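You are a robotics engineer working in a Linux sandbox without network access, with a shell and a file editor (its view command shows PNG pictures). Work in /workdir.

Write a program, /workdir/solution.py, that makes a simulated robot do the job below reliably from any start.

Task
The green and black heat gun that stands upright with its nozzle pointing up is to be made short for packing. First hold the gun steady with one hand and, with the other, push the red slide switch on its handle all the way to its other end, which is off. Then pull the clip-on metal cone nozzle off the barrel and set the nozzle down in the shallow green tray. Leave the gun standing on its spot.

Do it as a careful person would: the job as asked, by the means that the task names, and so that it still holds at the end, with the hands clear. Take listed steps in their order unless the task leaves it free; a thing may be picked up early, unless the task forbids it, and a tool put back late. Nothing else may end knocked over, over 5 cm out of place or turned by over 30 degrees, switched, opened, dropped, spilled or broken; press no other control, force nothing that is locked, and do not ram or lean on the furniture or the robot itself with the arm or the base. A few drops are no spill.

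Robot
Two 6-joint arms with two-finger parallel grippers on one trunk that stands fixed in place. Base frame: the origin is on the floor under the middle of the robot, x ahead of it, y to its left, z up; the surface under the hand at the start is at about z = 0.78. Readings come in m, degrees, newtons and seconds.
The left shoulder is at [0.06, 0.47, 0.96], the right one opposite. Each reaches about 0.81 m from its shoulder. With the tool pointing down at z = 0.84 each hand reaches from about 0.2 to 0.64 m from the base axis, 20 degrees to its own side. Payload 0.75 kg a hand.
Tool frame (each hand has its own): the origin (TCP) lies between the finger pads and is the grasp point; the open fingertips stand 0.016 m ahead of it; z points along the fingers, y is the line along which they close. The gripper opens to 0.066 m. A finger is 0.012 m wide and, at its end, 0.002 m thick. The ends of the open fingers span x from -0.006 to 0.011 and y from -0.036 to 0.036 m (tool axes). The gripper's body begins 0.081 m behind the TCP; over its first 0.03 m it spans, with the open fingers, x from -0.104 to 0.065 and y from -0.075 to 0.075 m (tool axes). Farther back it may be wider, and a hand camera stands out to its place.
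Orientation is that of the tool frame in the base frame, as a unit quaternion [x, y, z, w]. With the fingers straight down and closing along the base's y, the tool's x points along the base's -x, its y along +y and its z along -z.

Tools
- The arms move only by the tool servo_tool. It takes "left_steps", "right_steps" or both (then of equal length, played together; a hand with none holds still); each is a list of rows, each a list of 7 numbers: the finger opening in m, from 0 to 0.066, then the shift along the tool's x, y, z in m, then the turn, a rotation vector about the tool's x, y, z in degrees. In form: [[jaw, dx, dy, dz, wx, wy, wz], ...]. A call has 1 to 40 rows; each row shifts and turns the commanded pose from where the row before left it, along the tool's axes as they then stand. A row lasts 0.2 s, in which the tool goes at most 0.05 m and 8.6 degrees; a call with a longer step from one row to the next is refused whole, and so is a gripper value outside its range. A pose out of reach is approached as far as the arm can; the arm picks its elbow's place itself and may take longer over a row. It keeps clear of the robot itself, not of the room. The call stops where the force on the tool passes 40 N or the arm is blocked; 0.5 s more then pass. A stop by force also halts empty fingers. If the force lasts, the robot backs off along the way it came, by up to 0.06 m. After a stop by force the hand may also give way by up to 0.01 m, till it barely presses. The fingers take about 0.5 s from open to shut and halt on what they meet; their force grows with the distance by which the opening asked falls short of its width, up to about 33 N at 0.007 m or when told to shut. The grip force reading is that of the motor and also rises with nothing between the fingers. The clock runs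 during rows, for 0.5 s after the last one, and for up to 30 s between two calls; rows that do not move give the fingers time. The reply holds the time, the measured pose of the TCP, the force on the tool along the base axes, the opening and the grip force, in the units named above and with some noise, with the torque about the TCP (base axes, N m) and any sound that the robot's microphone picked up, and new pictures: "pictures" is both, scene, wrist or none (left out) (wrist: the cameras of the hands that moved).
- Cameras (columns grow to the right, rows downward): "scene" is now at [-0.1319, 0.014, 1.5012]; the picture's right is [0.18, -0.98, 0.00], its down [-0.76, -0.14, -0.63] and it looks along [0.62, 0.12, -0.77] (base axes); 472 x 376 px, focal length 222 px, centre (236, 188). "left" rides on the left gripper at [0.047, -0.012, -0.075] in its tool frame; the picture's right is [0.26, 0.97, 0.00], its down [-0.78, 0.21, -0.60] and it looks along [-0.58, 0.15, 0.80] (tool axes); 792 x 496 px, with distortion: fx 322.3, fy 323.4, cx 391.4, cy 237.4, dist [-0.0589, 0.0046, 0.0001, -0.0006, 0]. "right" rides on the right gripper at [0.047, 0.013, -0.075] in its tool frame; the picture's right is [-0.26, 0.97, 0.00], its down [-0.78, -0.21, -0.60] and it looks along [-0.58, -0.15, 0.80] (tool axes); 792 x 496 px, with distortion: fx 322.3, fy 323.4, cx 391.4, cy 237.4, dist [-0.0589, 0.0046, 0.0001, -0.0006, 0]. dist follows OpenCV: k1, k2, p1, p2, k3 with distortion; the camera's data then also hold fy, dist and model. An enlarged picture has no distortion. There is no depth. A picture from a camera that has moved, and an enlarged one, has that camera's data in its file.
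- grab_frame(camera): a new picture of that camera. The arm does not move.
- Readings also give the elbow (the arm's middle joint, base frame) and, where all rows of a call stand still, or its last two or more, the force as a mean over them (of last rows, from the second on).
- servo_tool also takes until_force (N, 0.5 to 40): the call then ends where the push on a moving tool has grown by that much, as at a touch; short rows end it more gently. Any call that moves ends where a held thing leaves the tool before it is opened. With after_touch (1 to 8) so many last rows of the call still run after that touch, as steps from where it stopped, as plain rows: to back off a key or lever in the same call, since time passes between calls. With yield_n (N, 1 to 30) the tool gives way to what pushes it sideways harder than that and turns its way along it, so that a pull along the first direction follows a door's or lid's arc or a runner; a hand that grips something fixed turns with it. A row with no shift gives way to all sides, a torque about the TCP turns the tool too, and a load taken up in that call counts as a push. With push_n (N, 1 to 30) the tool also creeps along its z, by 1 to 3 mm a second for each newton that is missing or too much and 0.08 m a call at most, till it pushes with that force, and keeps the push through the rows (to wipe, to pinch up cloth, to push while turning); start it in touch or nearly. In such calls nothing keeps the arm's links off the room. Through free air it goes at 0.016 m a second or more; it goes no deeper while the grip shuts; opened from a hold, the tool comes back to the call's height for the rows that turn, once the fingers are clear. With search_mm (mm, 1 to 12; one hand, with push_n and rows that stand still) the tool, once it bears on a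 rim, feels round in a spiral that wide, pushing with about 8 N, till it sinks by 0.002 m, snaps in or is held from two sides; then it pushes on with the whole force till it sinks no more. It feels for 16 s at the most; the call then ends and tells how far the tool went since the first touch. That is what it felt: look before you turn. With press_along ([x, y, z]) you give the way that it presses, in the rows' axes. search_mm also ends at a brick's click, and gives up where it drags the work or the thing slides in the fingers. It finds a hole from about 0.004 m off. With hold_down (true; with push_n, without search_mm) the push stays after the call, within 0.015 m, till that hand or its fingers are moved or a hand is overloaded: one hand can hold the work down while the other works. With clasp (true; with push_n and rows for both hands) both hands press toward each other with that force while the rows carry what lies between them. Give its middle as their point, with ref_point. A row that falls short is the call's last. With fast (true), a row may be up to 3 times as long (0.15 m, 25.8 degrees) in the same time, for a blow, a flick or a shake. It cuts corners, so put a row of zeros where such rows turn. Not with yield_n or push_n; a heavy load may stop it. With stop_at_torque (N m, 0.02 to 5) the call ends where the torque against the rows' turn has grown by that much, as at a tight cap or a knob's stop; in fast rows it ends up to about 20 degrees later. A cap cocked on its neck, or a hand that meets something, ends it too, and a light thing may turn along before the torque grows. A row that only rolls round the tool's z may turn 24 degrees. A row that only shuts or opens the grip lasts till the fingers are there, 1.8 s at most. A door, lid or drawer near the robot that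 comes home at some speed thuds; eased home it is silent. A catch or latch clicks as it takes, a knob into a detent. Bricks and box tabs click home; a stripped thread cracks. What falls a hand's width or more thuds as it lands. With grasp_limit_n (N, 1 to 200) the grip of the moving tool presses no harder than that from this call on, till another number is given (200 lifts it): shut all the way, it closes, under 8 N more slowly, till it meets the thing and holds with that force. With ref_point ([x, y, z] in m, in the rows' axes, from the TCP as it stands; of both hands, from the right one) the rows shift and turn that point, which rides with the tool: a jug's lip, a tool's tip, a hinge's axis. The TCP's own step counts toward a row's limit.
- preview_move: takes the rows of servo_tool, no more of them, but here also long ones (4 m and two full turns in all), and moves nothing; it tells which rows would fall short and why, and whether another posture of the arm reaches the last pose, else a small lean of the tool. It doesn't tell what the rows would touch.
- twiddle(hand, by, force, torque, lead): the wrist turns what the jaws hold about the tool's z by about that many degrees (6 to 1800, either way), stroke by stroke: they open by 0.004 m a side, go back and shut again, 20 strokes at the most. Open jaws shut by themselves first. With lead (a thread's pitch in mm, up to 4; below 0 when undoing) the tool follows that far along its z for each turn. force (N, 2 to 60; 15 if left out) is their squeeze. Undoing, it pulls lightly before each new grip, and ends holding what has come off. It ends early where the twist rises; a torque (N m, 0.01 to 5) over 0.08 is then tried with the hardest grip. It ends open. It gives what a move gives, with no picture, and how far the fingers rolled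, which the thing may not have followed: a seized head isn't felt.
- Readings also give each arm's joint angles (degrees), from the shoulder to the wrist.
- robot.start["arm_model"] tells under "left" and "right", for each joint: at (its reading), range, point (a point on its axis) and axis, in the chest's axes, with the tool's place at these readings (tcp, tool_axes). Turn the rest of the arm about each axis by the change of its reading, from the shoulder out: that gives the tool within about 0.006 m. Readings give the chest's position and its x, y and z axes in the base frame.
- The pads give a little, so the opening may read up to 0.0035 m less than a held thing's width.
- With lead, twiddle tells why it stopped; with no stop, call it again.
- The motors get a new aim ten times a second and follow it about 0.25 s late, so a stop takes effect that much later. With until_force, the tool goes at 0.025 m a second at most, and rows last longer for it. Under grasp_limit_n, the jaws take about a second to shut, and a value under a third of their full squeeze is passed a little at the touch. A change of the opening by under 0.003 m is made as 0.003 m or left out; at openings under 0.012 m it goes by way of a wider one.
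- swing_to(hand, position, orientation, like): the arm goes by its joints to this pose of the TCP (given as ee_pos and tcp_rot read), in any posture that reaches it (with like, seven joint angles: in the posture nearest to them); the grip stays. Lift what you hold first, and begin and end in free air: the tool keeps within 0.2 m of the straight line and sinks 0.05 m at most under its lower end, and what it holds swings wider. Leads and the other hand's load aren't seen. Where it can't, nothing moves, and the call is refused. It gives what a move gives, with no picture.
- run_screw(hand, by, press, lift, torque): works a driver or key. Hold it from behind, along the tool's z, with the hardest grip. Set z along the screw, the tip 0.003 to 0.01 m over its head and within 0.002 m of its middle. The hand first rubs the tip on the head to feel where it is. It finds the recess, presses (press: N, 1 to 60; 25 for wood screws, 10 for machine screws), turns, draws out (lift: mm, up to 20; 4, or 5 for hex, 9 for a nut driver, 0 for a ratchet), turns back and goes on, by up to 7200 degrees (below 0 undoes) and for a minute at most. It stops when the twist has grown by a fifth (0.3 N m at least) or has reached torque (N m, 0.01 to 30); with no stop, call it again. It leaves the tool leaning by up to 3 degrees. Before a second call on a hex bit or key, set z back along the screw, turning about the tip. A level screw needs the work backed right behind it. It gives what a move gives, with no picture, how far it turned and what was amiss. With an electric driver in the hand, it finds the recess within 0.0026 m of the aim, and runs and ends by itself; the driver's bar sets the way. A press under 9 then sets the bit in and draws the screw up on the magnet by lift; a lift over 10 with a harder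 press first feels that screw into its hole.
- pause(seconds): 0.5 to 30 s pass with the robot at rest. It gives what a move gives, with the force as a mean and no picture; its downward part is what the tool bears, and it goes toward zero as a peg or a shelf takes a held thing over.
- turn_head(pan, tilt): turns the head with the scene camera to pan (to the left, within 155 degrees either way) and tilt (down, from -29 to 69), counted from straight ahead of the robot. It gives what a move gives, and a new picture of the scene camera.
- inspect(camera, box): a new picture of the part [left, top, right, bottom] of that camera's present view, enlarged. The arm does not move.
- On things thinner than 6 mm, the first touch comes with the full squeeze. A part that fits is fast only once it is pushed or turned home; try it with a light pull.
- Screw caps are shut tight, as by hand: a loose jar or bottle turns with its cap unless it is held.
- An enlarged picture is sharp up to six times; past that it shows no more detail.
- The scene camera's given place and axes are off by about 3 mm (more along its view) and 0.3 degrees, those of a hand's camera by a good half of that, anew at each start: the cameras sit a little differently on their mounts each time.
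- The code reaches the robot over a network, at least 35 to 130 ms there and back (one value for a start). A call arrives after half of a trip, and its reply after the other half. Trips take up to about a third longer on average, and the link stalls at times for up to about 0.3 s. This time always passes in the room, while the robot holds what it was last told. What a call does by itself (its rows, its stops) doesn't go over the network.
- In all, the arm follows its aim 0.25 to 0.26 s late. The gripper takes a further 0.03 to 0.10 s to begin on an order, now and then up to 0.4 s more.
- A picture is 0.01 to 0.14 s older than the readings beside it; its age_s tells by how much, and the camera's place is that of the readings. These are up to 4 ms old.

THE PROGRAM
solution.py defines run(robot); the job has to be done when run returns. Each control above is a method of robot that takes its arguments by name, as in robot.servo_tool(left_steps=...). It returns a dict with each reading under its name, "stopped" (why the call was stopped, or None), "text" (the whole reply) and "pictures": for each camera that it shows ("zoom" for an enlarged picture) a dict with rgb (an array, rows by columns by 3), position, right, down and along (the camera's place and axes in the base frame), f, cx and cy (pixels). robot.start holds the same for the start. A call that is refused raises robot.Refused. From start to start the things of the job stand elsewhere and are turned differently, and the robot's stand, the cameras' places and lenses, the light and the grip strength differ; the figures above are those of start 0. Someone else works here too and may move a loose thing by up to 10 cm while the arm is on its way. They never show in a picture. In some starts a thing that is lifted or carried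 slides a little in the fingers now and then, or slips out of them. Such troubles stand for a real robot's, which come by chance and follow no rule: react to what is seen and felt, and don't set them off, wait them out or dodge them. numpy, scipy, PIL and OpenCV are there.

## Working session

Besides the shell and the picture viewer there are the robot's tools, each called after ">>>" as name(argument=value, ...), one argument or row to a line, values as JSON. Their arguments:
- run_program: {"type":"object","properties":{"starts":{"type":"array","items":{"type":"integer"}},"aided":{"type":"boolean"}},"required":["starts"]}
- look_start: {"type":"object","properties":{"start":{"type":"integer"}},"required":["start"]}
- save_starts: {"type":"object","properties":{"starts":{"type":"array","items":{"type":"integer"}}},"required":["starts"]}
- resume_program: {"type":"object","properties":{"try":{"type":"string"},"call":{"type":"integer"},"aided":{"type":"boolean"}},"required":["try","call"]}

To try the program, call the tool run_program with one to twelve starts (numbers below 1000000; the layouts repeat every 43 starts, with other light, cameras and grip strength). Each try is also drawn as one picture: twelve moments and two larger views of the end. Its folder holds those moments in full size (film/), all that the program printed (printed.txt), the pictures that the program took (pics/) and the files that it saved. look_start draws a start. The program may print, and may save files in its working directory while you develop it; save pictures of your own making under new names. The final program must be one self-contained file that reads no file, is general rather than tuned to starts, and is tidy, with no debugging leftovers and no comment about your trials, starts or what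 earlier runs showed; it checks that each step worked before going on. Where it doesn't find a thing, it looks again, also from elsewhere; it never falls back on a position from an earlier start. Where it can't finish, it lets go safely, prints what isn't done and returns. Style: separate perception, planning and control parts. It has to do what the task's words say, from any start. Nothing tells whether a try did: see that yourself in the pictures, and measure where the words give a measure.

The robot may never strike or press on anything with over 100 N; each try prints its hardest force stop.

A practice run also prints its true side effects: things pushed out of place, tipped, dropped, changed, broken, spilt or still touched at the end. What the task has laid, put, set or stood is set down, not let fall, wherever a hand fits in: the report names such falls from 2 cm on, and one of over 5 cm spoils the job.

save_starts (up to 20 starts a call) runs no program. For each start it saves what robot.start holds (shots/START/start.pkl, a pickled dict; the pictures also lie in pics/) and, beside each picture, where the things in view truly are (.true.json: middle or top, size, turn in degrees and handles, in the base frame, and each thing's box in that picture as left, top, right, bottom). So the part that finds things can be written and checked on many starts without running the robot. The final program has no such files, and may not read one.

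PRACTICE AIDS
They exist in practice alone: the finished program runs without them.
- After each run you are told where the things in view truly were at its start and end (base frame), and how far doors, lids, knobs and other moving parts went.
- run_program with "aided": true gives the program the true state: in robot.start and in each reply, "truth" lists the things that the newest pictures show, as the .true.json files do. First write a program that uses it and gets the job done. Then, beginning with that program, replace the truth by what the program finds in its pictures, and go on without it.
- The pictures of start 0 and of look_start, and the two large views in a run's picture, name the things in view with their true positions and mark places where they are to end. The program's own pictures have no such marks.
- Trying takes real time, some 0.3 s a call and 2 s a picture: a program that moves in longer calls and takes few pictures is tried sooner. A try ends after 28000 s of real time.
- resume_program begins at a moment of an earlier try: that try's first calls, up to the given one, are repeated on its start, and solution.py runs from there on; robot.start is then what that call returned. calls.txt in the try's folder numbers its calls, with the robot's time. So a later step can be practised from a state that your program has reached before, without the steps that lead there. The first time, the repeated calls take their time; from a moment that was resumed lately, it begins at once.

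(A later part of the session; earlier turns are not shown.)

View /workdir/m1.png

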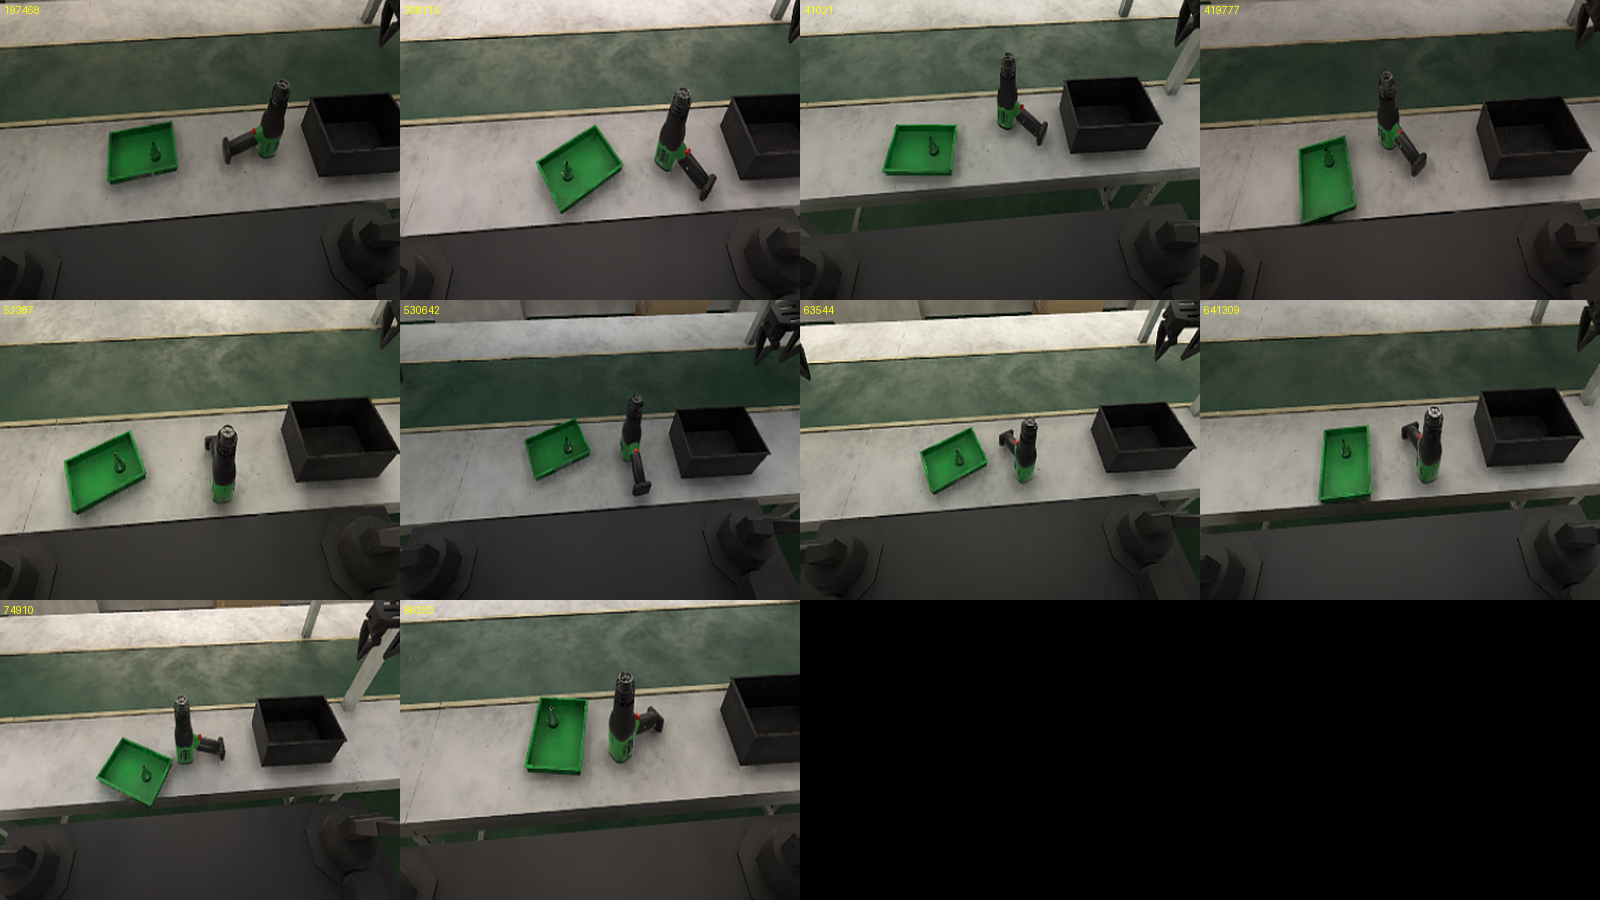

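```bash
cd /workdir && for r in 070_start63544 070_start308115; do grep turn_head runs/$r/calls.txt | tr '\n' ';'; echo; done; python3 - <<'EOF'
import glob
from PIL import Image,ImageDraw
rs=['070_start63544','070_start308115']
W=Image.new('RGB',(6*300,4*210))
for j,r in enumerate(rs):
    for k,f in enumerate(sorted(glob.glob(f'runs/{r}/film/*.png'))):
        im=Image.open(f).convert('RGB'); w,h=im.size
        im=im.crop((int(.2*w),int(.22*h),int(.8*w),int(.75*h))).resize((300,210),Image.LANCZOS)
        ImageDraw.Draw(im).text((4,4),r[9:]+' '+f.split('_')[-1][:-4],fill=(255,255,0)); W.paste(im,(300*(k%6),210*(2*j+k//6)))
W.save('m1.png')
for r in rs:
    fs=sorted(glob.glob(f'runs/{r}/pics/*_scene.png')); print(r,[f.split('/')[-1][:3] for f in fs])
fs=sorted(glob.glob('runs/070_start63544/pics/*_scene.png'))[-6:]+sorted(glob.glob('runs/070_start308115/pics/*_scene.png'))[-12:]
W=Image.new('RGB',(6*300,3*210))
for k,f in enumerate(fs):
    im=Image.open(f).convert('RGB'); w,h=im.size
    im=im.crop((int(.25*w),int(.28*h),int(.75*w),int(.72*h))).resize((300,210),Image.LANCZOS)
    ImageDraw.Draw(im).text((4,4),f.split('start')[1].split('/')[0]+' '+f.split('/')[-1][:3],fill=(255,255,0)); W.paste(im,(300*(k%6),210*(k//6)))
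W.save('m2.png')
EOF
```

```text
3 3.9 s turn_head;122 118.5 s turn_head;124 121.2 s turn_head;185 194.1 s turn_head;191 204.2 s turn_head;
3 3.4 s turn_head;49 58.3 s turn_head;92 108.5 s turn_head;242 265.5 s turn_head;248 275.1 s turn_head;294 327.9 s turn_head;
070_start63544 ['000', '003', '008', '015', '020', '023', '142', '144', '163', '166', '191', '212', '218']
070_start308115 ['000', '003', '008', '011', '057', '061', '064', '112', '116', '119', '250', '276', '282', '286', '289', '330']
```

View /workdir/m1.png

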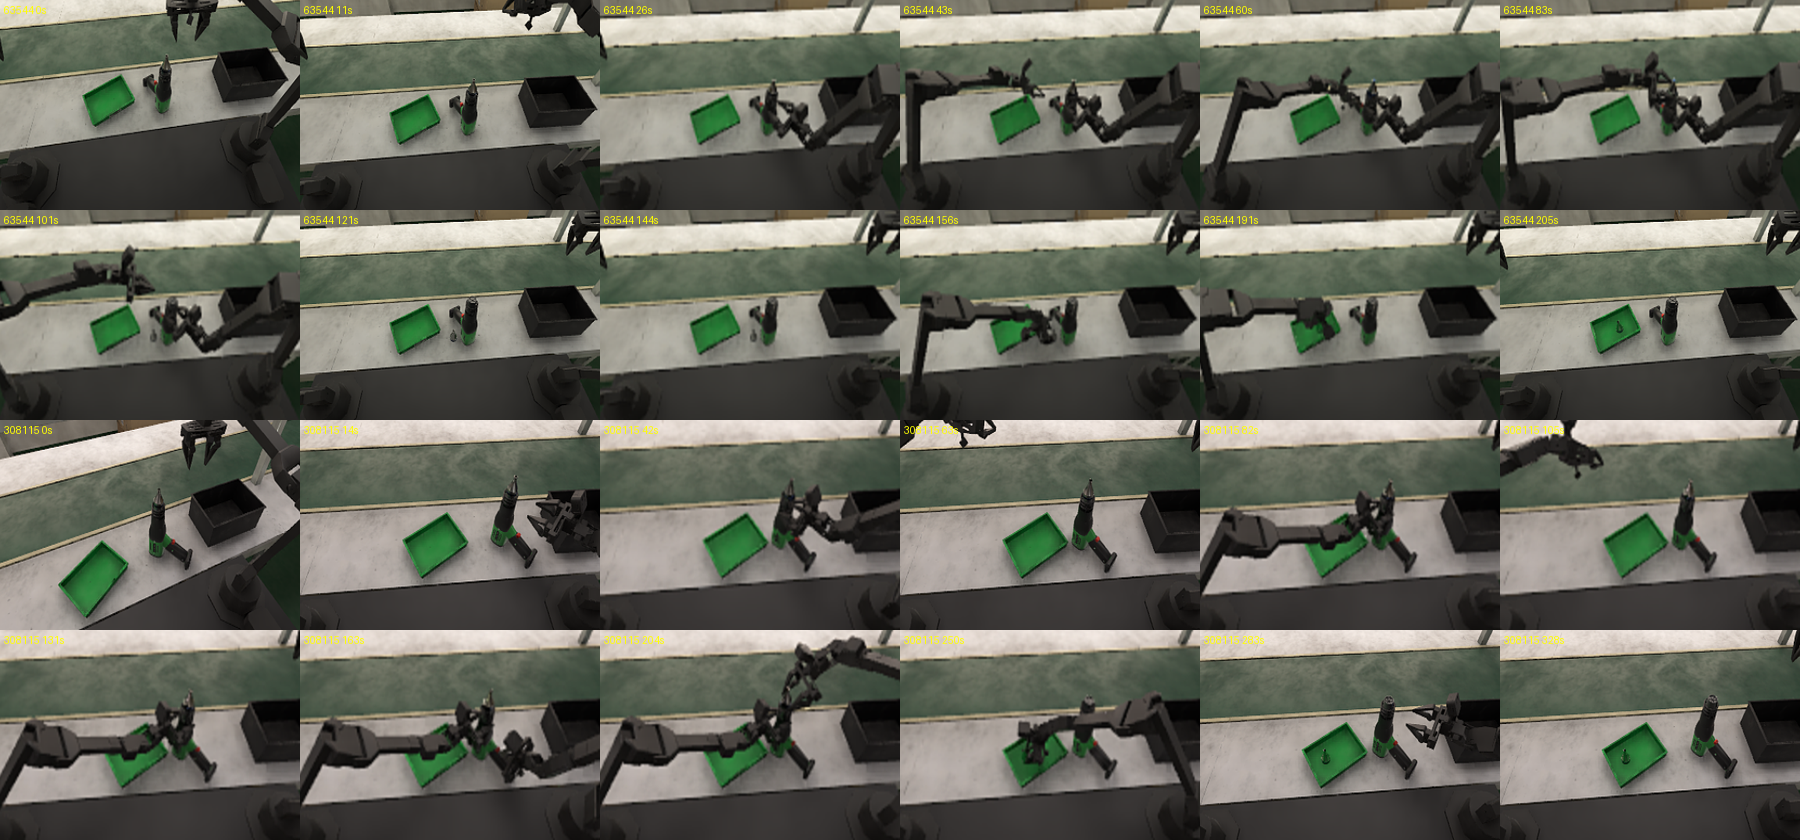

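View /workdir/m2.png

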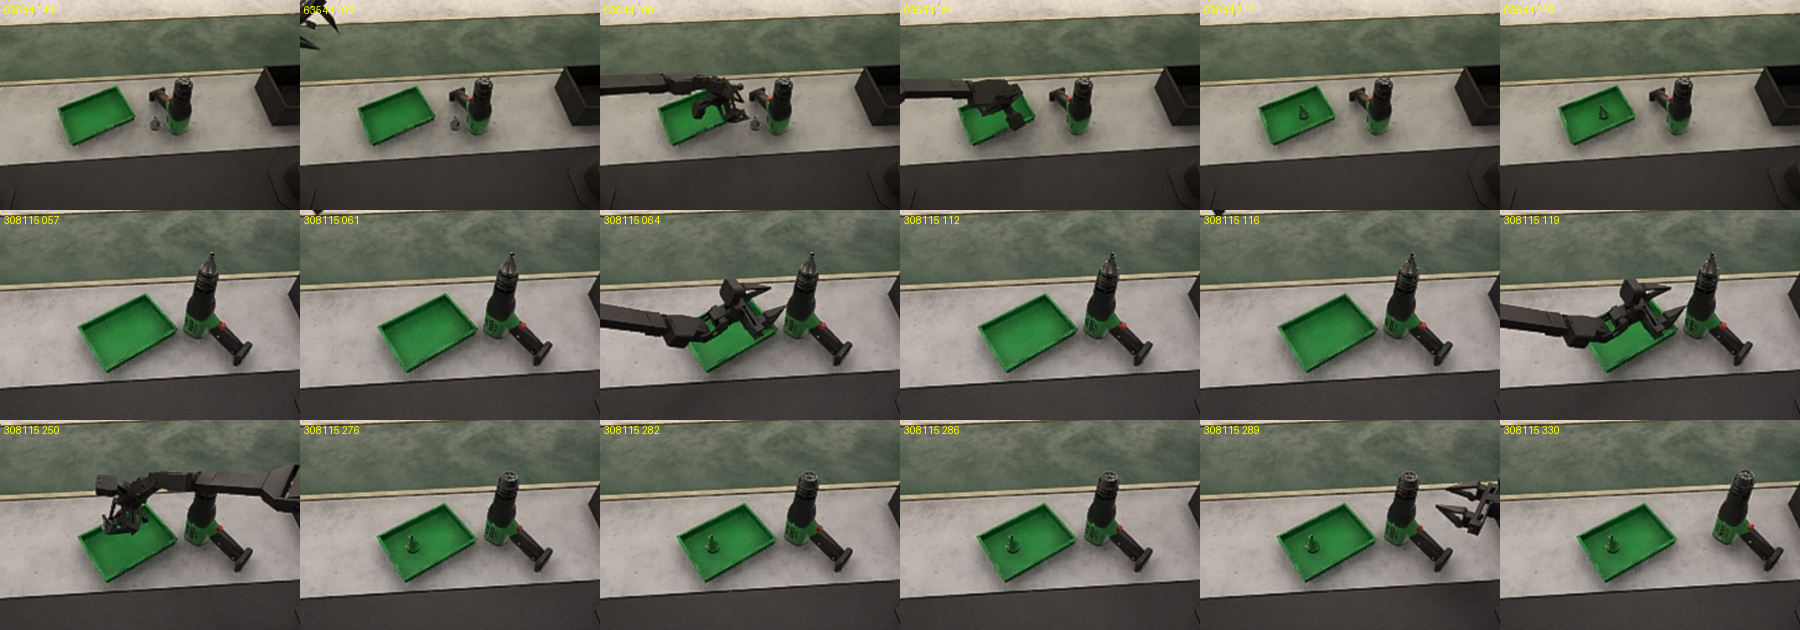

